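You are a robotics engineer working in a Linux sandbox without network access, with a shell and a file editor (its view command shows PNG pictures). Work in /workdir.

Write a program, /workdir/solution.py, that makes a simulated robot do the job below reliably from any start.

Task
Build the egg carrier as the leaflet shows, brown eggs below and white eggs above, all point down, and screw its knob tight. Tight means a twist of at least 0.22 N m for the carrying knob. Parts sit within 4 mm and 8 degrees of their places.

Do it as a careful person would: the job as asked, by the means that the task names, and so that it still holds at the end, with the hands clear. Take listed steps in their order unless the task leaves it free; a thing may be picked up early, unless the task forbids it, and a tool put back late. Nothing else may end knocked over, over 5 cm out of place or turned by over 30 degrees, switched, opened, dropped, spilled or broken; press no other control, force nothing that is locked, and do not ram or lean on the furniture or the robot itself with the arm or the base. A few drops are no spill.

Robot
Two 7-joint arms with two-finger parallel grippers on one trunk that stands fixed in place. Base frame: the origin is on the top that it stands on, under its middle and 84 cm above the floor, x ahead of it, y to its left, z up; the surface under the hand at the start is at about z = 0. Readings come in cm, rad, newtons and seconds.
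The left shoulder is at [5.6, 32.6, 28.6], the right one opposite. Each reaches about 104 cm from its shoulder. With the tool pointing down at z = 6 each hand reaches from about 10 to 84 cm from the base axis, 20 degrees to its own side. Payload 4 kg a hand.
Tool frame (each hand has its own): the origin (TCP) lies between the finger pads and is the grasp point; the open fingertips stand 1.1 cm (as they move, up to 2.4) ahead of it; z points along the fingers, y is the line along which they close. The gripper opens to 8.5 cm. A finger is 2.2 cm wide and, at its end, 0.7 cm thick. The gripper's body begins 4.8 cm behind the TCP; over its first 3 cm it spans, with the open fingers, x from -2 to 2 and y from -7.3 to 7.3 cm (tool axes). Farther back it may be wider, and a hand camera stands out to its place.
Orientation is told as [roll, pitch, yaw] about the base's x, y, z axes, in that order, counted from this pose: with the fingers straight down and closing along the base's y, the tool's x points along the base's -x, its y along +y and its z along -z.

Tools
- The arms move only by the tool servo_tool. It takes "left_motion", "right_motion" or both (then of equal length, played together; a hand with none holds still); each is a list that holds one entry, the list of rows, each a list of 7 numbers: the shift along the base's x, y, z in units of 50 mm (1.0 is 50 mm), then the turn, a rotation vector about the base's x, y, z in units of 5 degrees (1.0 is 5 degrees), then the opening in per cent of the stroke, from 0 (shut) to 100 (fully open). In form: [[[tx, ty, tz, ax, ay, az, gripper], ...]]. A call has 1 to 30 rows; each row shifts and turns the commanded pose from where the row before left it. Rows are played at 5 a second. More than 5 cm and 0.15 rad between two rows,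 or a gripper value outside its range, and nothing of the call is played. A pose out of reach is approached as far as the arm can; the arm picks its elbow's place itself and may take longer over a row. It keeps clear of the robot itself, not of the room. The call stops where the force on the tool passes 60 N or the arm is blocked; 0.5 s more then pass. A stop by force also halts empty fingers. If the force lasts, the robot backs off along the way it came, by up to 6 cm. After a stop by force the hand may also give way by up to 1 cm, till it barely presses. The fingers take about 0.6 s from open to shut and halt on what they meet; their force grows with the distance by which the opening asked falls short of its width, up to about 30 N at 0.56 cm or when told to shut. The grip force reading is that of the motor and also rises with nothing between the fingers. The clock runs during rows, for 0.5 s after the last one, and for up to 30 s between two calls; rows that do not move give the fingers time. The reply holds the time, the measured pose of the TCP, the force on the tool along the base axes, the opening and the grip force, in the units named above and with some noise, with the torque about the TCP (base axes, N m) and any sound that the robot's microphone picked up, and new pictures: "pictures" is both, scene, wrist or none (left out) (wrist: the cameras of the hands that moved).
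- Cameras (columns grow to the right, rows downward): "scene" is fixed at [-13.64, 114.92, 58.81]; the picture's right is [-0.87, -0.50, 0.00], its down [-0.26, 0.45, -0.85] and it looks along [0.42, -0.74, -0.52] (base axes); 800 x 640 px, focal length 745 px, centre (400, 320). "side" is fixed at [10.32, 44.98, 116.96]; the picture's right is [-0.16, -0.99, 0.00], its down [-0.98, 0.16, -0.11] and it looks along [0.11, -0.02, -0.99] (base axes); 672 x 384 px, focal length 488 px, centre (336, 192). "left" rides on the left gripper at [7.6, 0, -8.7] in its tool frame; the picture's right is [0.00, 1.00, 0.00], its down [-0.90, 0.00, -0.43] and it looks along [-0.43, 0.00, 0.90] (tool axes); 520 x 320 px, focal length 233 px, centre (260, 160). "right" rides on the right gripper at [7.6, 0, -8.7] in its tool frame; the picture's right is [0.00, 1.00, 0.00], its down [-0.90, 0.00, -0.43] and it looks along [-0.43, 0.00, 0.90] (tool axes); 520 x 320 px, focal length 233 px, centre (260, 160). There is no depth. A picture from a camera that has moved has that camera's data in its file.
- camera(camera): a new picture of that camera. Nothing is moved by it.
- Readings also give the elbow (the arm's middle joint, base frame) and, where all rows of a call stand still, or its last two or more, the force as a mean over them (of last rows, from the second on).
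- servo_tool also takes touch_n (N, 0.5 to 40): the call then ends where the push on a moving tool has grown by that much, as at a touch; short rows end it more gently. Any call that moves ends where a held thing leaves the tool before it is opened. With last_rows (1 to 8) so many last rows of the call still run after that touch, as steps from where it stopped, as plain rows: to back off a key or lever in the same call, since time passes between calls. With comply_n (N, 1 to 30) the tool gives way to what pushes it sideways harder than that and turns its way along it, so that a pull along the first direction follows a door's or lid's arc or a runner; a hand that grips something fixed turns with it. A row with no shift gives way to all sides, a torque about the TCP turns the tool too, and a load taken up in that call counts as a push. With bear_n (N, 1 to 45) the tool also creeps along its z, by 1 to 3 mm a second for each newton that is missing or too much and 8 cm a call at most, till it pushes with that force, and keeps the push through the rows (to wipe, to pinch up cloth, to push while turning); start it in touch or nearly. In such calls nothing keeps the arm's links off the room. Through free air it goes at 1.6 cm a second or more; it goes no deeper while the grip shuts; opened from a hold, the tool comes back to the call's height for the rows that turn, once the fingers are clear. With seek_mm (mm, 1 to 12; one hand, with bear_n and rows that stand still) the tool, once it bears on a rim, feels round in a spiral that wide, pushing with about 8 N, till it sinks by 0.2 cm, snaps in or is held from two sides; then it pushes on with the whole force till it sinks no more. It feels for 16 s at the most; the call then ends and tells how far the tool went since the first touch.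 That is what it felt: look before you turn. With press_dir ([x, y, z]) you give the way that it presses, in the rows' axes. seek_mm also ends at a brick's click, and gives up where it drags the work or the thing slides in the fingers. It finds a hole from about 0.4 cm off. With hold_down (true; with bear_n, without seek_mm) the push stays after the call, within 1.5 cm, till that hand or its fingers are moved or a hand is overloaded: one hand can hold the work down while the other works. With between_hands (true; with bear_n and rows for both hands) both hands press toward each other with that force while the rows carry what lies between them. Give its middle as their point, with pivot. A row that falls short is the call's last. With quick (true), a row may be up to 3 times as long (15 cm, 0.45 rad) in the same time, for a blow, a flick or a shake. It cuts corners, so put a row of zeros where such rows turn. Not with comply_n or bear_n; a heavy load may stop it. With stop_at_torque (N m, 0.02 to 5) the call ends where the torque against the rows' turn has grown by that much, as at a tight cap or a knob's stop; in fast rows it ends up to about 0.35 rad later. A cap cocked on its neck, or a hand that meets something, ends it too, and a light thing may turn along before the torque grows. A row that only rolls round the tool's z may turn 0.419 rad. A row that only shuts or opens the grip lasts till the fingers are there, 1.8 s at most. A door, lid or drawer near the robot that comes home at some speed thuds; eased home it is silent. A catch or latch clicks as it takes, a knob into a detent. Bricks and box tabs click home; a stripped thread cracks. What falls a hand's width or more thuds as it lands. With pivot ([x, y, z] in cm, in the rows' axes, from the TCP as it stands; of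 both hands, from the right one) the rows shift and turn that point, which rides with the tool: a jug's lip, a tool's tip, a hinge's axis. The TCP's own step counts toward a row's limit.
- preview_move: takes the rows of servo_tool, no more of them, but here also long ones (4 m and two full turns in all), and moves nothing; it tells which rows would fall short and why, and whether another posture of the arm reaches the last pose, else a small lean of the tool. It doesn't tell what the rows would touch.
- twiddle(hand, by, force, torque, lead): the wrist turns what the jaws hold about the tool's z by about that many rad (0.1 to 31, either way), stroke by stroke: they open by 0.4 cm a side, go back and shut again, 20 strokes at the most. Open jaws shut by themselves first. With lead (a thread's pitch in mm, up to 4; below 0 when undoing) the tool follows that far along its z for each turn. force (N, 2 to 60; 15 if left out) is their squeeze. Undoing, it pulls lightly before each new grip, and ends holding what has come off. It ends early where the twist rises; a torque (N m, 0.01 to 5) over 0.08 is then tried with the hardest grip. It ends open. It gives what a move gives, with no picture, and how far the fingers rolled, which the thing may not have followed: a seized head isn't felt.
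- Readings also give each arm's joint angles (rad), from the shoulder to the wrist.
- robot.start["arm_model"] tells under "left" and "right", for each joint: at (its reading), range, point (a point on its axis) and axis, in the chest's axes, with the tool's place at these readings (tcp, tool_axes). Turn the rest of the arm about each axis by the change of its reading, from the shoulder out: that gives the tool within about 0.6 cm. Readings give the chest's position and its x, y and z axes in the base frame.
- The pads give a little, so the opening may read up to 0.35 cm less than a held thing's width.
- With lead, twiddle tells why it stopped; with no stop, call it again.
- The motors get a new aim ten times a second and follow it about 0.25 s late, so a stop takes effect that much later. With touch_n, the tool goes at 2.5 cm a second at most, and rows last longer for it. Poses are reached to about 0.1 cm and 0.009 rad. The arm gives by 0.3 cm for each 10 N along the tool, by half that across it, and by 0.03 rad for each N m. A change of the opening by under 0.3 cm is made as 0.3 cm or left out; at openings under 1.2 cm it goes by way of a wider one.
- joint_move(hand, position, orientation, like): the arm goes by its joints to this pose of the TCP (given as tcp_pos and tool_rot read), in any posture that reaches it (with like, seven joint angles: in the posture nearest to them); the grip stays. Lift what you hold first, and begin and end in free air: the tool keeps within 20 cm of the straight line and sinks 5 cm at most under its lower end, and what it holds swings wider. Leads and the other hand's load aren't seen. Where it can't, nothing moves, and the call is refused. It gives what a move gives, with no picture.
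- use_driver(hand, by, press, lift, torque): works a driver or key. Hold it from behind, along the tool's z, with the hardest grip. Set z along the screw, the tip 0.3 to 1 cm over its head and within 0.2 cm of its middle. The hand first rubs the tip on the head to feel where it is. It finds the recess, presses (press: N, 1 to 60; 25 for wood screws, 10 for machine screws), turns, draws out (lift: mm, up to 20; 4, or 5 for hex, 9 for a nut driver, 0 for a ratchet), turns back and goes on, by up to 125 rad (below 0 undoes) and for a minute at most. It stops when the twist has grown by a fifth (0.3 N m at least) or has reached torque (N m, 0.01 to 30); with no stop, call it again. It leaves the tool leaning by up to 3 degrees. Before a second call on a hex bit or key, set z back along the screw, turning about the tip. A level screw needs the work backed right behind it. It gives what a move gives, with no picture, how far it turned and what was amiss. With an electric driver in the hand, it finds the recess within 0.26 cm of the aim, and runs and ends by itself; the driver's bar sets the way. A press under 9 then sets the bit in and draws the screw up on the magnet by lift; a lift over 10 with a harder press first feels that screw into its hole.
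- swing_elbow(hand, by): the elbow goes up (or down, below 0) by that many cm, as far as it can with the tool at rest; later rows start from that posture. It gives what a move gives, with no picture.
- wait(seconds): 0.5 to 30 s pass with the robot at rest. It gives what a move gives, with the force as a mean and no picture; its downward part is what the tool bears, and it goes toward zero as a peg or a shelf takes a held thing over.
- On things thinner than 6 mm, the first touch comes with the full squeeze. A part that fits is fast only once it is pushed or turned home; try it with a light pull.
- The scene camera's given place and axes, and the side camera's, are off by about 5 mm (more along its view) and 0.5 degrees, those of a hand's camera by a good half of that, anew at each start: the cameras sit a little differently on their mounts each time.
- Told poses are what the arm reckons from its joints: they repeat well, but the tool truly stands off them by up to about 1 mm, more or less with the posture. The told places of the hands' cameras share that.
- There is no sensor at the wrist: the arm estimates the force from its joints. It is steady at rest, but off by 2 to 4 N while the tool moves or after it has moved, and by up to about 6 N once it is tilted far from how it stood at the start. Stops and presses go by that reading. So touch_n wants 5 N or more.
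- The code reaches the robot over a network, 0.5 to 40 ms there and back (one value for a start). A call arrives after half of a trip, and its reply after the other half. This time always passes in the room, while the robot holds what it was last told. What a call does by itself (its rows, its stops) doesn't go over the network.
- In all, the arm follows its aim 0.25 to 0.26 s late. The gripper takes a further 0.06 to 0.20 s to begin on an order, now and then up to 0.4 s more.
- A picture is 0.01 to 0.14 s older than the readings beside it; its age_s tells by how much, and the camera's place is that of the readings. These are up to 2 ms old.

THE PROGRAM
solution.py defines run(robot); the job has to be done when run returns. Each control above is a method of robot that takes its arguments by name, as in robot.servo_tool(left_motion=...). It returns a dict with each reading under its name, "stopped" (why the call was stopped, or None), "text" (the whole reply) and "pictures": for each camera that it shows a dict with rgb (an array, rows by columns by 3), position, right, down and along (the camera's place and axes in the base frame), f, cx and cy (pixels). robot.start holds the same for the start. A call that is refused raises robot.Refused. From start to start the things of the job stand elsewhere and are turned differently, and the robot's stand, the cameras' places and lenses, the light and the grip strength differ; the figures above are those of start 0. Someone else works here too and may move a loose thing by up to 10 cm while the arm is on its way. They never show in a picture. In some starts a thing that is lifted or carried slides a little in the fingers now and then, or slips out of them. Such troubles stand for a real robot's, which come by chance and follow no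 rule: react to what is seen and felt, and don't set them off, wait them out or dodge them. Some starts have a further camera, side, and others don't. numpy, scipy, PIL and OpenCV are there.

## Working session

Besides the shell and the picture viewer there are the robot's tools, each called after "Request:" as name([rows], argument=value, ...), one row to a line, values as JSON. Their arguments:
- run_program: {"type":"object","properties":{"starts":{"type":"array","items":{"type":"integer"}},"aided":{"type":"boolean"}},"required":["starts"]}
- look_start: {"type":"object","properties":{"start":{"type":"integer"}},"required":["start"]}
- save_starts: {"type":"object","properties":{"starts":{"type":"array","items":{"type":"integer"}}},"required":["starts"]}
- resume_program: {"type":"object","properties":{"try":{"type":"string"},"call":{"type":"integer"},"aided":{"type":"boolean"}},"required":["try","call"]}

Start 0 reads:
time_s: 0.0
left_tcp_pos: [35.26, 41.36, 36.79]
left_tool_rot: [0.0, 0.0, -0.002]
left_force: [0.0, 0.0, 0.0]
left_torque: [0.0, 0.0, 0.0]
left_gripper_width: 8.53
left_gripper_force: 0.2
left_joint angles: [-2.295, -0.639, -1.108, 1.66, -0.574, 1.765, -1.984]
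left_elbow: [22.3, 13.3, 62.01]
right_tcp_pos: [37.11, 6.24, 32.13]
right_tool_rot: [0.002, 0.0, 0.0]
right_force: [0.0, 0.0, 0.0]
right_torque: [0.0, 0.0, 0.0]
right_gripper_width: 8.53
right_gripper_force: 0.0
right_joint angles: [0.913, 0.463, 0.026, 1.21, -0.012, 1.47, 2.255]
right_elbow: [17.91, -18.49, 66.21]
chest position: [-0.0, -0.01, 28.6]
chest axes: [[1.0, 0.0, 0.0], [0.0, 1.0, 0.0], [0.0, 0.0, 1.0]]
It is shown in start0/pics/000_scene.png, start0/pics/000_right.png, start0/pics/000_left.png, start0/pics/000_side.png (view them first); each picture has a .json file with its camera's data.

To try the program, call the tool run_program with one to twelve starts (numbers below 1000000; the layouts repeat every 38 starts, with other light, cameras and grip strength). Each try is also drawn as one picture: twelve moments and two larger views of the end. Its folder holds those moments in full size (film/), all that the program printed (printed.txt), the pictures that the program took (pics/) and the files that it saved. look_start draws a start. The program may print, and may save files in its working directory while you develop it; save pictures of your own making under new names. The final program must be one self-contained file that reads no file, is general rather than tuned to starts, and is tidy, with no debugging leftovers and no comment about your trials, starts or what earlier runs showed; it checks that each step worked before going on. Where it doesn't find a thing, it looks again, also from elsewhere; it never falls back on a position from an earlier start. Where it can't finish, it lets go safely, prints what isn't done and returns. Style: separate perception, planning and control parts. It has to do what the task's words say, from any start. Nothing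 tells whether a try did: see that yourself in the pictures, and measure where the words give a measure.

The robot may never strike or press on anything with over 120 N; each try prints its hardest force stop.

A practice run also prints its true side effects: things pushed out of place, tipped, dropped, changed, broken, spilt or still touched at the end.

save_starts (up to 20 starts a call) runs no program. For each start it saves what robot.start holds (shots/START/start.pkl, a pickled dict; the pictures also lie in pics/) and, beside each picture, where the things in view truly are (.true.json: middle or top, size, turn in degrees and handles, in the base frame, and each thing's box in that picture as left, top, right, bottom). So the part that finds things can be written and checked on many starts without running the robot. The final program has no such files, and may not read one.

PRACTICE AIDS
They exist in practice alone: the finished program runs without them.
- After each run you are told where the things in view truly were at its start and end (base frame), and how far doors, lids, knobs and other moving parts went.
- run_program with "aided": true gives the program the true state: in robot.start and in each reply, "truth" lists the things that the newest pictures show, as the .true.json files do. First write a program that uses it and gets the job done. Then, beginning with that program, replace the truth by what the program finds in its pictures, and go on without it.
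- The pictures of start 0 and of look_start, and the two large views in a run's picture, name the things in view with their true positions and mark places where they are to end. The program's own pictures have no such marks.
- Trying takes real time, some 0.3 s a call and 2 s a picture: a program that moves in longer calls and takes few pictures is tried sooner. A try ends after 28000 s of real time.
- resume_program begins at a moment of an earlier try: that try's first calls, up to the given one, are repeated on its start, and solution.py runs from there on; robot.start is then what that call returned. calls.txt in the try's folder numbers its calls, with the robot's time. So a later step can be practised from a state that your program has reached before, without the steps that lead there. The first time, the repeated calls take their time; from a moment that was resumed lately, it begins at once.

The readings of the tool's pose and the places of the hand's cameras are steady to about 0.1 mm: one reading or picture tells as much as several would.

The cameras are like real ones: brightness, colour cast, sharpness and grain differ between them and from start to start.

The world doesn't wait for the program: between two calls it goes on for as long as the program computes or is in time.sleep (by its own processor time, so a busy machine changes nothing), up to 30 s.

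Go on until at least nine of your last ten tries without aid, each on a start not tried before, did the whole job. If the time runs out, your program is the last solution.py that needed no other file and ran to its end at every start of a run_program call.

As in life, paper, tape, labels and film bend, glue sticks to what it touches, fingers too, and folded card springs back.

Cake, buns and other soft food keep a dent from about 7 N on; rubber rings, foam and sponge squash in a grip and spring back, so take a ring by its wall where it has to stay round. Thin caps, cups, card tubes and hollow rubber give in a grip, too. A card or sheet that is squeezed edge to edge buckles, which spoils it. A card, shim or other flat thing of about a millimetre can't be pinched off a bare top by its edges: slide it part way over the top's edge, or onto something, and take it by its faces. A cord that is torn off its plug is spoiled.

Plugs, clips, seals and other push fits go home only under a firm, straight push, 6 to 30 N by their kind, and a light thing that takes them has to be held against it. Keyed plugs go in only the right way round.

```bash
cd /workdir; ls -laR . | head -50; for f in start0/pics/*.json; do echo $f; cat $f; echo; done; nproc; free -g; python3 -V
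```

```text
.:
total 16
drwxr-xr-x  4 agent agent 4096 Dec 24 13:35 .
drwxr-xr-x 22 root  root  4096 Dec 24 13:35 ..
drwxr-xr-x  2 agent agent 4096 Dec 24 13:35 pics
drwxr-xr-x  3 agent agent 4096 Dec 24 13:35 start0

./pics:
total 8
drwxr-xr-x 2 agent agent 4096 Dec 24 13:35 .
drwxr-xr-x 4 agent agent 4096 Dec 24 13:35 ..

./start0:
total 12
drwxr-xr-x 3 agent agent 4096 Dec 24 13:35 .
drwxr-xr-x 4 agent agent 4096 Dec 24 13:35 ..
drwxr-xr-x 2 agent agent 4096 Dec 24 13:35 pics

./start0/pics:
total 1664
drwxr-xr-x 2 agent agent   4096 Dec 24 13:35 .
drwxr-xr-x 3 agent agent   4096 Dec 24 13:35 ..
-rw-r--r-- 1 agent agent    192 Jan  1  1970 000_left.json
-rw-r--r-- 1 agent agent 273183 Jan  1  1970 000_left.png
-rw-r--r-- 1 agent agent    191 Jan  1  1970 000_right.json
-rw-r--r-- 1 agent agent 211770 Jan  1  1970 000_right.png
-rw-r--r-- 1 agent agent    196 Jan  1  1970 000_scene.json
-rw-r--r-- 1 agent agent 785850 Jan  1  1970 000_scene.png
-rw-r--r-- 1 agent agent    193 Jan  1  1970 000_side.json
-rw-r--r-- 1 agent agent 404889 Jan  1  1970 000_side.png
start0/pics/000_left.json
{"position": [27.57, 41.3, 45.44], "right": [0.001, 1.0, -0.0004], "down": [0.9034, -0.0008, 0.4289], "along": [0.4289, -0.0007, -0.9034], "f": 232.9, "cx": 260.0, "cy": 160.0, "age_s": 0.054}
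start0/pics/000_right.json
{"position": [29.45, 6.18, 40.72], "right": [-0.0004, 1.0, 0.0003], "down": [0.9036, 0.0003, 0.4285], "along": [0.4285, 0.0004, -0.9036], "f": 232.9, "cx": 260.0, "cy": 160.0, "age_s": 0.055}
start0/pics/000_scene.json
{"position": [-13.64, 114.92, 58.81], "right": [-0.8684, -0.4958, 0.0], "down": [-0.2595, 0.4545, -0.8521], "along": [0.4225, -0.74, -0.5234], "f": 745.3, "cx": 400.0, "cy": 320.0, "age_s": 0.034}
start0/pics/000_side.json
{"position": [10.32, 44.98, 116.96], "right": [-0.16, -0.9871, 0.0], "down": [-0.9806, 0.159, -0.1145], "along": [0.113, -0.0183, -0.9934], "f": 488.3, "cx": 336.0, "cy": 192.0, "age_s": 0.047}
2
               total        used        free      shared  buff/cache   available
Mem:               3           0           3           0           0           3
Swap:              0           0           0
Python 3.13.15
```

View /workdir/start0/pics/000_scene.png

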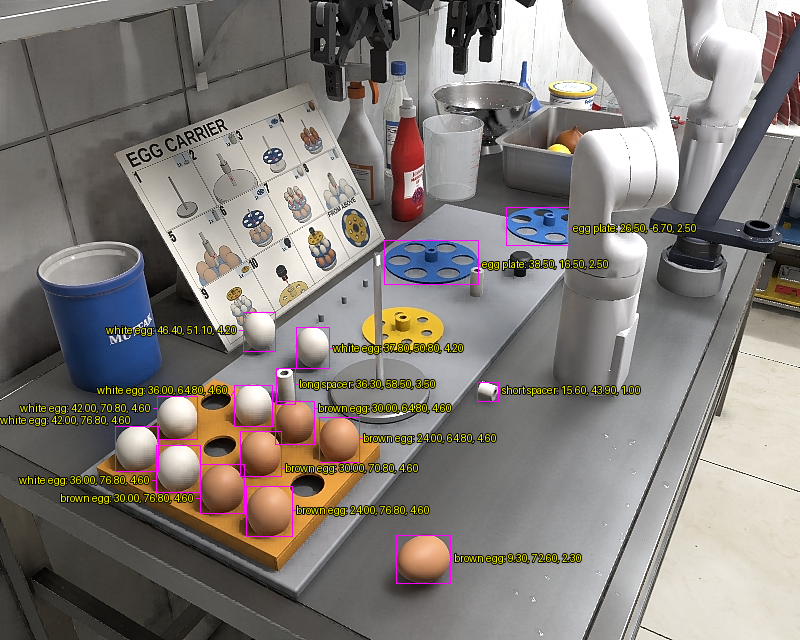

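View /workdir/start0/pics/000_right.png

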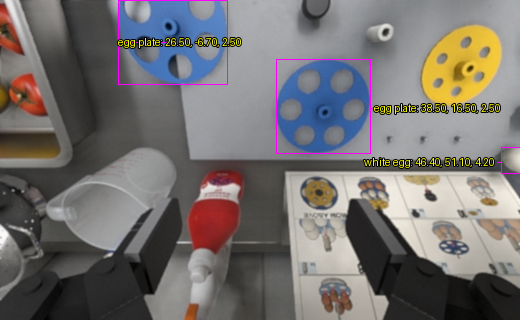

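View /workdir/start0/pics/000_left.png

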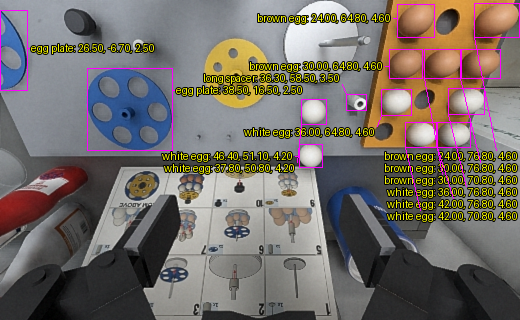

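View /workdir/start0/pics/000_side.png

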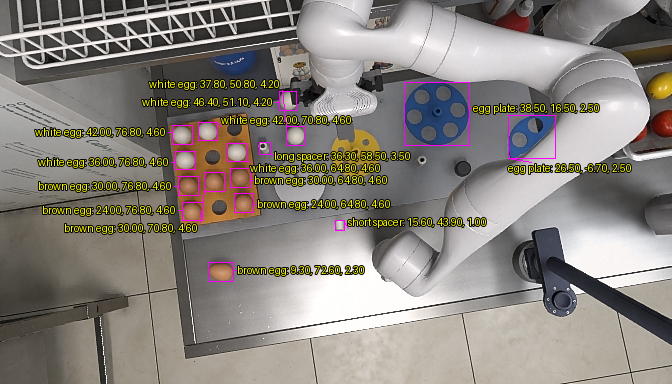

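Request:
save_starts(starts=[0,1,2,3,4,5,6,7,8,9,10,11,12,13,14,15,16,17,18,19])

```text
shots/0: start.pkl, pics/000_scene.true.json, pics/000_right.true.json, pics/000_left.true.json, pics/000_side.true.json
shots/1: start.pkl, pics/000_scene.true.json, pics/000_right.true.json, pics/000_left.true.json, pics/000_side.true.json
shots/2: start.pkl, pics/000_scene.true.json, pics/000_right.true.json, pics/000_left.true.json, pics/000_side.true.json
shots/3: start.pkl, pics/000_scene.true.json, pics/000_right.true.json, pics/000_left.true.json, pics/000_side.true.json
shots/4: start.pkl, pics/000_scene.true.json, pics/000_right.true.json, pics/000_left.true.json, pics/000_side.true.json
shots/5: start.pkl, pics/000_scene.true.json, pics/000_right.true.json, pics/000_left.true.json, pics/000_side.true.json
shots/6: start.pkl, pics/000_scene.true.json, pics/000_right.true.json, pics/000_left.true.json, pics/000_side.true.json
shots/7: start.pkl, pics/000_scene.true.json, pics/000_right.true.json, pics/000_left.true.json, pics/000_side.true.json
shots/8: start.pkl, pics/000_scene.true.json, pics/000_right.true.json, pics/000_left.true.json, pics/000_side.true.json
shots/9: start.pkl, pics/000_scene.true.json, pics/000_right.true.json, pics/000_left.true.json, pics/000_side.true.json
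shots/10: start.pkl, pics/000_scene.true.json, pics/000_right.true.json, pics/000_left.true.json, pics/000_side.true.json
shots/11: start.pkl, pics/000_scene.true.json, pics/000_right.true.json, pics/000_left.true.json, pics/000_side.true.json
shots/12: start.pkl, pics/000_scene.true.json, pics/000_right.true.json, pics/000_left.true.json, pics/000_side.true.json
shots/13: start.pkl, pics/000_scene.true.json, pics/000_right.true.json, pics/000_left.true.json, pics/000_side.true.json
shots/14: start.pkl, pics/000_scene.true.json, pics/000_right.true.json, pics/000_left.true.json, pics/000_side.true.json
shots/15: start.pkl, pics/000_scene.true.json, pics/000_right.true.json, pics/000_left.true.json, pics/000_side.true.json
shots/16: start.pkl, pics/000_scene.true.json, pics/000_right.true.json, pics/000_left.true.json, pics/000_side.true.json
shots/17: start.pkl, pics/000_scene.true.json, pics/000_right.true.json, pics/000_left.true.json, pics/000_side.true.json
shots/18: start.pkl, pics/000_scene.true.json, pics/000_right.true.json, pics/000_left.true.json, pics/000_side.true.json
shots/19: start.pkl, pics/000_scene.true.json, pics/000_right.true.json, pics/000_left.true.json, pics/000_side.true.json
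```

Request:
save_starts(starts=[20,21,22,23,24,25,26,27,28,29,30,31,32,33,34,35,36,37])

```text
shots/20: start.pkl, pics/000_scene.true.json, pics/000_right.true.json, pics/000_left.true.json, pics/000_side.true.json
shots/21: start.pkl, pics/000_scene.true.json, pics/000_right.true.json, pics/000_left.true.json, pics/000_side.true.json
shots/22: start.pkl, pics/000_scene.true.json, pics/000_right.true.json, pics/000_left.true.json, pics/000_side.true.json
shots/23: start.pkl, pics/000_scene.true.json, pics/000_right.true.json, pics/000_left.true.json, pics/000_side.true.json
shots/24: start.pkl, pics/000_scene.true.json, pics/000_right.true.json, pics/000_left.true.json, pics/000_side.true.json
shots/25: start.pkl, pics/000_scene.true.json, pics/000_right.true.json, pics/000_left.true.json, pics/000_side.true.json
shots/26: start.pkl, pics/000_scene.true.json, pics/000_right.true.json, pics/000_left.true.json, pics/000_side.true.json
shots/27: start.pkl, pics/000_scene.true.json, pics/000_right.true.json, pics/000_left.true.json, pics/000_side.true.json
shots/28: start.pkl, pics/000_scene.true.json, pics/000_right.true.json, pics/000_left.true.json, pics/000_side.true.json
shots/29: start.pkl, pics/000_scene.true.json, pics/000_right.true.json, pics/000_left.true.json, pics/000_side.true.json
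shots/30: start.pkl, pics/000_scene.true.json, pics/000_right.true.json, pics/000_left.true.json, pics/000_side.true.json
shots/31: start.pkl, pics/000_scene.true.json, pics/000_right.true.json, pics/000_left.true.json, pics/000_side.true.json
shots/32: start.pkl, pics/000_scene.true.json, pics/000_right.true.json, pics/000_left.true.json, pics/000_side.true.json
shots/33: start.pkl, pics/000_scene.true.json, pics/000_right.true.json, pics/000_left.true.json, pics/000_side.true.json
shots/34: start.pkl, pics/000_scene.true.json, pics/000_right.true.json, pics/000_left.true.json, pics/000_side.true.json
shots/35: start.pkl, pics/000_scene.true.json, pics/000_right.true.json, pics/000_left.true.json, pics/000_side.true.json
shots/36: start.pkl, pics/000_scene.true.json, pics/000_right.true.json, pics/000_left.true.json, pics/000_side.true.json
shots/37: start.pkl, pics/000_scene.true.json, pics/000_right.true.json, pics/000_left.true.json, pics/000_side.true.json
```

```bash
cd /workdir; ls -R shots/0; for c in scene left right side; do echo $c; cat shots/0/pics/000_$c.true.json; echo; done; python3 -c "
import pickle
d=pickle.load(open('shots/0/start.pkl','rb'))
for k,v in d.items():
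    if k=='pictures':
        for c,p in v.items(): print(c,{a:(b.shape if a=='rgb' else b) for a,b in p.items()})
    else: print(k,repr(v))
"; pip list 2>/dev/null
```

```text
shots/0:
pics
start.pkl

shots/0/pics:
000_left.json
000_left.png
000_left.true.json
000_right.json
000_right.png
000_right.true.json
000_scene.json
000_scene.png
000_scene.true.json
000_side.json
000_side.png
000_side.true.json
scene
{"time_s": 0.0, "things": [{"name": "short spacer", "centre": [15.6, 43.9, 1.0], "size": [2.0, 1.9, 2.0], "yaw": -92.0, "tilt": 90, "foot_top_z": [0.0, 1.9], "box": [477, 382, 498, 401]}, {"name": "egg plate", "centre": [38.5, 16.5, 2.5], "size": [15.6, 15.6, 2.2], "yaw": -90.0, "tilt": 0, "foot_top_z": [1.4, 3.6], "box": [384, 240, 478, 284]}, {"name": "brown egg", "centre": [24.0, 76.8, 4.6], "size": [4.3, 4.3, 5.7], "yaw": -90.0, "tilt": 0, "foot_top_z": [1.8, 7.4], "box": [246, 486, 292, 536]}, {"name": "brown egg", "centre": [9.3, 72.6, 2.3], "size": [4.3, 4.3, 5.7], "yaw": 95.0, "tilt": 114, "foot_top_z": [-1.1, 5.8], "box": [396, 535, 450, 583]}, {"name": "brown egg", "centre": [24.0, 64.8, 4.6], "size": [4.3, 4.3, 5.7], "yaw": -90.0, "tilt": 0, "foot_top_z": [1.8, 7.4], "box": [319, 417, 359, 462]}, {"name": "brown egg", "centre": [30.0, 76.8, 4.6], "size": [4.3, 4.3, 5.7], "yaw": -90.0, "tilt": 0, "foot_top_z": [1.8, 7.4], "box": [200, 464, 244, 513]}, {"name": "brown egg", "centre": [30.0, 70.8, 4.6], "size": [4.3, 4.3, 5.7], "yaw": -90.0, "tilt": 0, "foot_top_z": [1.8, 7.4], "box": [240, 431, 281, 476]}, {"name": "brown egg", "centre": [30.0, 64.8, 4.6], "size": [4.3, 4.3, 5.7], "yaw": -90.0, "tilt": 0, "foot_top_z": [1.8, 7.4], "box": [275, 401, 314, 444]}, {"name": "long spacer", "centre": [36.3, 58.5, 3.5], "size": [2.0, 1.9, 4.2], "yaw": -176.0, "tilt":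 0, "foot_top_z": [1.4, 5.6], "box": [276, 368, 295, 404]}, {"name": "egg plate", "centre": [26.5, -6.7, 2.5], "size": [15.6, 15.6, 2.2], "yaw": 63.0, "tilt": 0, "foot_top_z": [1.4, 3.6], "box": [506, 207, 569, 245]}, {"name": "white egg", "centre": [36.0, 76.8, 4.6], "size": [4.3, 4.3, 5.7], "yaw": -90.0, "tilt": 0, "foot_top_z": [1.8, 7.4], "box": [156, 445, 200, 492]}, {"name": "white egg", "centre": [46.4, 51.1, 4.2], "size": [4.3, 4.3, 5.7], "yaw": -175.0, "tilt": 0, "foot_top_z": [1.4, 7.1], "box": [243, 312, 275, 351]}, {"name": "white egg", "centre": [36.0, 64.8, 4.6], "size": [4.3, 4.3, 5.7], "yaw": -90.0, "tilt": 0, "foot_top_z": [1.8, 7.4], "box": [234, 385, 272, 426]}, {"name": "white egg", "centre": [42.0, 76.8, 4.6], "size": [4.3, 4.3, 5.7], "yaw": -90.0, "tilt": 0, "foot_top_z": [1.8, 7.4], "box": [115, 426, 158, 471]}, {"name": "white egg", "centre": [42.0, 70.8, 4.6], "size": [4.3, 4.3, 5.7], "yaw": -90.0, "tilt": 0, "foot_top_z": [1.8, 7.4], "box": [157, 396, 197, 439]}, {"name": "white egg", "centre": [37.8, 50.8, 4.2], "size": [4.3, 4.3, 5.7], "yaw": -20.0, "tilt": 0, "foot_top_z": [1.4, 7.1], "box": [296, 327, 329, 368]}]}
left
{"time_s": 0.0, "things": [{"name": "short spacer", "centre": [15.6, 43.9, 1.0], "size": [2.0, 1.9, 2.0], "yaw": -92.0, "tilt": 90, "foot_top_z": [0.0, 1.9]}, {"name": "egg plate", "centre": [38.5, 16.5, 2.5], "size": [15.6, 15.6, 2.2], "yaw": -90.0, "tilt": 0, "foot_top_z": [1.4, 3.6], "box": [87, 68, 172, 150]}, {"name": "brown egg", "centre": [24.0, 76.8, 4.6], "size": [4.3, 4.3, 5.7], "yaw": -90.0, "tilt": 0, "foot_top_z": [1.8, 7.4], "box": [474, 3, 519, 37]}, {"name": "brown egg", "centre": [9.3, 72.6, 2.3], "size": [4.3, 4.3, 5.7], "yaw": 95.0, "tilt": 114, "foot_top_z": [-1.1, 5.8]}, {"name": "brown egg", "centre": [24.0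, 64.8, 4.6], "size": [4.3, 4.3, 5.7], "yaw": -90.0, "tilt": 0, "foot_top_z": [1.8, 7.4], "box": [397, 4, 434, 37]}, {"name": "brown egg", "centre": [30.0, 76.8, 4.6], "size": [4.3, 4.3, 5.7], "yaw": -90.0, "tilt": 0, "foot_top_z": [1.8, 7.4], "box": [460, 49, 500, 78]}, {"name": "brown egg", "centre": [30.0, 70.8, 4.6], "size": [4.3, 4.3, 5.7], "yaw": -90.0, "tilt": 0, "foot_top_z": [1.8, 7.4], "box": [424, 49, 461, 78]}, {"name": "brown egg", "centre": [30.0, 64.8, 4.6], "size": [4.3, 4.3, 5.7], "yaw": -90.0, "tilt": 0, "foot_top_z": [1.8, 7.4], "box": [389, 49, 422, 78]}, {"name": "long spacer", "centre": [36.3, 58.5, 3.5], "size": [2.0, 1.9, 4.2], "yaw": -176.0, "tilt": 0, "foot_top_z": [1.4, 5.6], "box": [346, 94, 366, 110]}, {"name": "egg plate", "centre": [26.5, -6.7, 2.5], "size": [15.6, 15.6, 2.2], "yaw": 63.0, "tilt": 0, "foot_top_z": [1.4, 3.6], "box": [0, 10, 27, 90]}, {"name": "white egg", "centre": [36.0, 76.8, 4.6], "size": [4.3, 4.3, 5.7], "yaw": -90.0, "tilt": 0, "foot_top_z": [1.8, 7.4], "box": [448, 88, 484, 114]}, {"name": "white egg", "centre": [46.4, 51.1, 4.2], "size": [4.3, 4.3, 5.7], "yaw": -175.0, "tilt": 0, "foot_top_z": [1.4, 7.1], "box": [299, 144, 322, 167]}, {"name": "white egg", "centre": [36.0, 64.8, 4.6], "size": [4.3, 4.3, 5.7], "yaw": -90.0, "tilt": 0, "foot_top_z": [1.8, 7.4], "box": [381, 89, 411, 115]}, {"name": "white egg", "centre": [42.0, 76.8, 4.6], "size": [4.3, 4.3, 5.7], "yaw": -90.0, "tilt": 0, "foot_top_z": [1.8, 7.4], "box": [437, 122, 470, 147]}, {"name": "white egg", "centre": [42.0, 70.8, 4.6], "size": [4.3, 4.3, 5.7], "yaw": -90.0, "tilt": 0, "foot_top_z": [1.8, 7.4], "box": [405, 122, 436, 147]}, {"name": "white egg", "centre": [37.8, 50.8, 4.2], "size": [4.3, 4.3, 5.7], "yaw": -20.0, "tilt": 0, "foot_top_z": [1.4, 7.1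], "box": [301, 99, 326, 124]}]}
right
{"time_s": 0.0, "things": [{"name": "short spacer", "centre": [15.6, 43.9, 1.0], "size": [2.0, 1.9, 2.0], "yaw": -92.0, "tilt": 90, "foot_top_z": [0.0, 1.9]}, {"name": "egg plate", "centre": [38.5, 16.5, 2.5], "size": [15.6, 15.6, 2.2], "yaw": -90.0, "tilt": 0, "foot_top_z": [1.4, 3.6], "box": [276, 59, 370, 153]}, {"name": "brown egg", "centre": [24.0, 76.8, 4.6], "size": [4.3, 4.3, 5.7], "yaw": -90.0, "tilt": 0, "foot_top_z": [1.8, 7.4]}, {"name": "brown egg", "centre": [9.3, 72.6, 2.3], "size": [4.3, 4.3, 5.7], "yaw": 95.0, "tilt": 114, "foot_top_z": [-1.1, 5.8]}, {"name": "brown egg", "centre": [24.0, 64.8, 4.6], "size": [4.3, 4.3, 5.7], "yaw": -90.0, "tilt": 0, "foot_top_z": [1.8, 7.4]}, {"name": "brown egg", "centre": [30.0, 76.8, 4.6], "size": [4.3, 4.3, 5.7], "yaw": -90.0, "tilt": 0, "foot_top_z": [1.8, 7.4]}, {"name": "brown egg", "centre": [30.0, 70.8, 4.6], "size": [4.3, 4.3, 5.7], "yaw": -90.0, "tilt": 0, "foot_top_z": [1.8, 7.4]}, {"name": "brown egg", "centre": [30.0, 64.8, 4.6], "size": [4.3, 4.3, 5.7], "yaw": -90.0, "tilt": 0, "foot_top_z": [1.8, 7.4]}, {"name": "long spacer", "centre": [36.3, 58.5, 3.5], "size": [2.0, 1.9, 4.2], "yaw": -176.0, "tilt": 0, "foot_top_z": [1.4, 5.6]}, {"name": "egg plate", "centre": [26.5, -6.7, 2.5], "size": [15.6, 15.6, 2.2], "yaw": 63.0, "tilt": 0, "foot_top_z": [1.4, 3.6], "box": [118, 0, 227, 84]}, {"name": "white egg", "centre": [36.0, 76.8, 4.6], "size": [4.3, 4.3, 5.7], "yaw": -90.0, "tilt": 0, "foot_top_z": [1.8, 7.4]}, {"name": "white egg", "centre": [46.4, 51.1, 4.2], "size": [4.3, 4.3, 5.7], "yaw": -175.0, "tilt": 0, "foot_top_z": [1.4, 7.1], "box": [501, 147, 520, 173]}, {"name": "white egg", "centre": [36.0, 64.8, 4.6], "size": [4.3, 4.3, 5.7], "yaw": -90.0, "tilt": 0, "foot_top_z":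 [1.8, 7.4]}, {"name": "white egg", "centre": [42.0, 76.8, 4.6], "size": [4.3, 4.3, 5.7], "yaw": -90.0, "tilt": 0, "foot_top_z": [1.8, 7.4]}, {"name": "white egg", "centre": [42.0, 70.8, 4.6], "size": [4.3, 4.3, 5.7], "yaw": -90.0, "tilt": 0, "foot_top_z": [1.8, 7.4]}, {"name": "white egg", "centre": [37.8, 50.8, 4.2], "size": [4.3, 4.3, 5.7], "yaw": -20.0, "tilt": 0, "foot_top_z": [1.4, 7.1]}]}
side
{"time_s": 0.0, "things": [{"name": "short spacer", "centre": [15.6, 43.9, 1.0], "size": [2.0, 1.9, 2.0], "yaw": -92.0, "tilt": 90, "foot_top_z": [0.0, 1.9], "box": [335, 220, 344, 230]}, {"name": "egg plate", "centre": [38.5, 16.5, 2.5], "size": [15.6, 15.6, 2.2], "yaw": -90.0, "tilt": 0, "foot_top_z": [1.4, 3.6], "box": [404, 82, 469, 145]}, {"name": "brown egg", "centre": [24.0, 76.8, 4.6], "size": [4.3, 4.3, 5.7], "yaw": -90.0, "tilt": 0, "foot_top_z": [1.8, 7.4], "box": [182, 202, 202, 220]}, {"name": "brown egg", "centre": [9.3, 72.6, 2.3], "size": [4.3, 4.3, 5.7], "yaw": 95.0, "tilt": 114, "foot_top_z": [-1.1, 5.8], "box": [208, 262, 233, 281]}, {"name": "brown egg", "centre": [24.0, 64.8, 4.6], "size": [4.3, 4.3, 5.7], "yaw": -90.0, "tilt": 0, "foot_top_z": [1.8, 7.4], "box": [234, 193, 253, 212]}, {"name": "brown egg", "centre": [30.0, 76.8, 4.6], "size": [4.3, 4.3, 5.7], "yaw": -90.0, "tilt": 0, "foot_top_z": [1.8, 7.4], "box": [178, 176, 198, 195]}, {"name": "brown egg", "centre": [30.0, 70.8, 4.6], "size": [4.3, 4.3, 5.7], "yaw": -90.0, "tilt": 0, "foot_top_z": [1.8, 7.4], "box": [204, 172, 224, 191]}, {"name": "brown egg", "centre": [30.0, 64.8, 4.6], "size": [4.3, 4.3, 5.7], "yaw": -90.0, "tilt": 0, "foot_top_z": [1.8, 7.4], "box": [230, 168, 250, 187]}, {"name": "long spacer", "centre": [36.3, 58.5, 3.5], "size": [2.0, 1.9, 4.2], "yaw": -176.0, "tilt": 0, "foot_top_z":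 [1.4, 5.6], "box": [259, 142, 270, 154]}, {"name": "egg plate", "centre": [26.5, -6.7, 2.5], "size": [15.6, 15.6, 2.2], "yaw": 63.0, "tilt": 0, "foot_top_z": [1.4, 3.6], "box": [508, 115, 555, 158]}, {"name": "white egg", "centre": [36.0, 76.8, 4.6], "size": [4.3, 4.3, 5.7], "yaw": -90.0, "tilt": 0, "foot_top_z": [1.8, 7.4], "box": [175, 151, 195, 169]}, {"name": "white egg", "centre": [46.4, 51.1, 4.2], "size": [4.3, 4.3, 5.7], "yaw": -175.0, "tilt": 0, "foot_top_z": [1.4, 7.1], "box": [279, 91, 296, 110]}, {"name": "white egg", "centre": [36.0, 64.8, 4.6], "size": [4.3, 4.3, 5.7], "yaw": -90.0, "tilt": 0, "foot_top_z": [1.8, 7.4], "box": [227, 143, 246, 161]}, {"name": "white egg", "centre": [42.0, 76.8, 4.6], "size": [4.3, 4.3, 5.7], "yaw": -90.0, "tilt": 0, "foot_top_z": [1.8, 7.4], "box": [172, 125, 192, 144]}, {"name": "white egg", "centre": [42.0, 70.8, 4.6], "size": [4.3, 4.3, 5.7], "yaw": -90.0, "tilt": 0, "foot_top_z": [1.8, 7.4], "box": [198, 122, 217, 140]}, {"name": "white egg", "centre": [37.8, 50.8, 4.2], "size": [4.3, 4.3, 5.7], "yaw": -20.0, "tilt": 0, "foot_top_z": [1.4, 7.1], "box": [286, 126, 304, 145]}]}
stopped None
text 'time_s: 0.0\nleft_tcp_pos: [35.26, 41.36, 36.79]\nleft_tool_rot: [0.0, 0.0, -0.002]\nleft_force: [0.0, 0.0, 0.0]\nleft_torque: [0.0, 0.0, 0.0]\nleft_gripper_width: 8.53\nleft_gripper_force: 0.2\nleft_joint angles: [-2.295, -0.639, -1.108, 1.66, -0.574, 1.765, -1.984]\nleft_elbow: [22.3, 13.3, 62.01]\nright_tcp_pos: [37.11, 6.24, 32.13]\nright_tool_rot: [0.002, 0.0, 0.0]\nright_force: [0.0, 0.0, 0.0]\nright_torque: [0.0, 0.0, 0.0]\nright_gripper_width: 8.53\nright_gripper_force: 0.0\nright_joint angles: [0.913, 0.463, 0.026, 1.21, -0.012, 1.47, 2.255]\nright_elbow: [17.91, -18.49, 66.21]\nchest position: [-0.0, -0.01, 28.6]\nchest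 axes: [[1.0, 0.0, 0.0], [0.0, 1.0, 0.0], [0.0, 0.0, 1.0]]'
time_s 0.0
left_tcp_pos [35.26, 41.36, 36.79]
left_tool_rot [0.0, 0.0, -0.002]
left_force [0.0, 0.0, 0.0]
left_torque [0.0, 0.0, 0.0]
left_gripper_width 8.53
left_gripper_force 0.2
left_joint angles [-2.295, -0.639, -1.108, 1.66, -0.574, 1.765, -1.984]
left_elbow [22.3, 13.3, 62.01]
right_tcp_pos [37.11, 6.24, 32.13]
right_tool_rot [0.002, 0.0, 0.0]
right_force [0.0, 0.0, 0.0]
right_torque [0.0, 0.0, 0.0]
right_gripper_width 8.53
right_gripper_force 0.0
right_joint angles [0.913, 0.463, 0.026, 1.21, -0.012, 1.47, 2.255]
right_elbow [17.91, -18.49, 66.21]
chest position [-0.0, -0.01, 28.6]
chest axes [[1.0, 0.0, 0.0], [0.0, 1.0, 0.0], [0.0, 0.0, 1.0]]
scene {'position': array([-13.64, 114.92,  58.81]), 'right': array([-0.8684, -0.4958,  0.    ]), 'down': array([-0.2595,  0.4545, -0.8521]), 'along': array([ 0.4225, -0.74  , -0.5234]), 'f': 745.3, 'cx': 400.0, 'cy': 320.0, 'age_s': 0.034, 'rgb': (640, 800, 3)}
right {'position': array([29.45,  6.18, 40.72]), 'right': array([-4.e-04,  1.e+00,  3.e-04]), 'down': array([9.036e-01, 3.000e-04, 4.285e-01]), 'along': array([ 4.285e-01,  4.000e-04, -9.036e-01]), 'f': 232.9, 'cx': 260.0, 'cy': 160.0, 'age_s': 0.055, 'rgb': (320, 520, 3)}
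left {'position': array([27.57, 41.3 , 45.44]), 'right': array([ 1.e-03,  1.e+00, -4.e-04]), 'down': array([ 9.034e-01, -8.000e-04,  4.289e-01]), 'along': array([ 4.289e-01, -7.000e-04, -9.034e-01]), 'f': 232.9, 'cx': 260.0, 'cy': 160.0, 'age_s': 0.054, 'rgb': (320, 520, 3)}
side {'position': array([ 10.32,  44.98, 116.96]), 'right': array([-0.16  , -0.9871,  0.    ]), 'down': array([-0.9806,  0.159 , -0.1145]), 'along': array([ 0.113 , -0.0183, -0.9934]), 'f': 488.3, 'cx': 336.0, 'cy': 192.0, 'age_s': 0.047, 'rgb': (384, 672, 3)}
arm_model {'left': {'at': [-2.29598, -0.63914, -1.10898, 1.66033, -0.57509, 1.76453, -1.98461], 'range': [[-3.05433, 3.05433], [-2.19911, 2.19911], [-3.05433, 3.05433], [0.03491, 2.53073], [-3.05433, 3.05433], [-2.04204, 2.04204], [-3.05433, 3.05433]], 'point': [[6.0, 33.0, -12.83], [5.6, 32.64, 0.0], [13.44, 22.83, 16.89], [22.28, 13.28, 33.44], [31.05, 31.84, 37.11], [35.25, 41.35, 39.16], [35.26, 41.35, 22.41]], 'axis': [[0.0, 0.0, -1.0], [-0.7484, -0.6632, 0.0], [0.3956, -0.4464, 0.8027], [-0.8101, 0.2423, 0.534], [0.3957, 0.8979, 0.1929], [-0.9151, 0.4032, 0.0004], [-0.0002, 0.0004, -1.0]], 'slides': [False, False, False, False, False, False, False], 'tcp': [35.26, 41.36, 8.21], 'tool_axes': [[-1.0, 0.0012, 0.0002], [0.0012, 1.0, 0.0004], [-0.0002, 0.0004, -1.0]]}, 'right': {'at': [0.91228, 0.46164, 0.02618, 1.20969, -0.01309, 1.46974, 2.25427], 'range': [[-3.05433, 3.05433], [-2.19911, 2.19911], [-3.05433, 3.05433], [0.03491, 2.53073], [-3.05433, 3.05433], [-2.04204, 2.04204], [-3.05433, 3.05433]], 'point': [[6.0, -33.0, -12.83], [6.43, -33.33, 0.0], [12.66, -26.31, 18.84], [17.9, -18.49, 37.67], [30.5, -2.01, 35.57], [37.14, 6.18, 34.51], [37.11, 6.21, 17.76]], 'axis': [[0.0, 0.0, 1.0], [-0.7909, 0.6119, 0.0], [-0.2726, -0.3523, -0.8953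], [-0.7763, 0.6302, -0.0117], [-0.628, -0.7717, 0.1003], [-0.7755, 0.6313, 0.0013], [0.0007, -0.0013, 1.0]], 'slides': [False, False, False, False, False, False, False], 'tcp': [37.1, 6.23, 3.56], 'tool_axes': [[-1.0, -0.0002, 0.0007], [-0.0002, 1.0, 0.0013], [-0.0007, 0.0013, -1.0]]}}
```

```bash
cd /workdir; mkdir -p view; python3 -c "
import numpy,scipy,PIL,cv2
print(numpy.__version__,scipy.__version__,PIL.__version__,cv2.__version__)
import pickle,numpy as np
from PIL import Image
ims=[]
for s in range(38):
    d=pickle.load(open(f'shots/{s}/start.pkl','rb'))
    ims.append(d['pictures']['scene']['rgb'])
for k in range(0,38,4):
    g=ims[k:k+4]
    while len(g)<4:g.append(g[0]*0)
    Image.fromarray(np.vstack([np.hstack(g[:2]),np.hstack(g[2:])])).save(f'view/sc{k}.png')
d=pickle.load(open('shots/0/start.pkl','rb'))
im=Image.fromarray(d['pictures']['scene']['rgb']).crop((100,70,400,370)).resize((1200,1200),Image.LANCZOS).save('view/leaf0.png')
"; python3 -c "import torch" ; python3 -c "import matplotlib"; which gcc g++ cc
```

```text
2.3.5 1.16.1 12.3.0 4.12.0Traceback (most recent call last):
  File "<string>", line 1, in <module>
    import torch
ModuleNotFoundError: No module named 'torch'
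Traceback (most recent call last):
  File "<string>", line 1, in <module>
    import matplotlib
ModuleNotFoundError: No module named 'matplotlib'
which: no gcc in (/usr/local/sbin:/usr/local/bin:/usr/sbin:/usr/bin:/sbin:/bin)
which: no g++ in (/usr/local/sbin:/usr/local/bin:/usr/sbin:/usr/bin:/sbin:/bin)
which: no cc in (/usr/local/sbin:/usr/local/bin:/usr/sbin:/usr/bin:/sbin:/bin)
```

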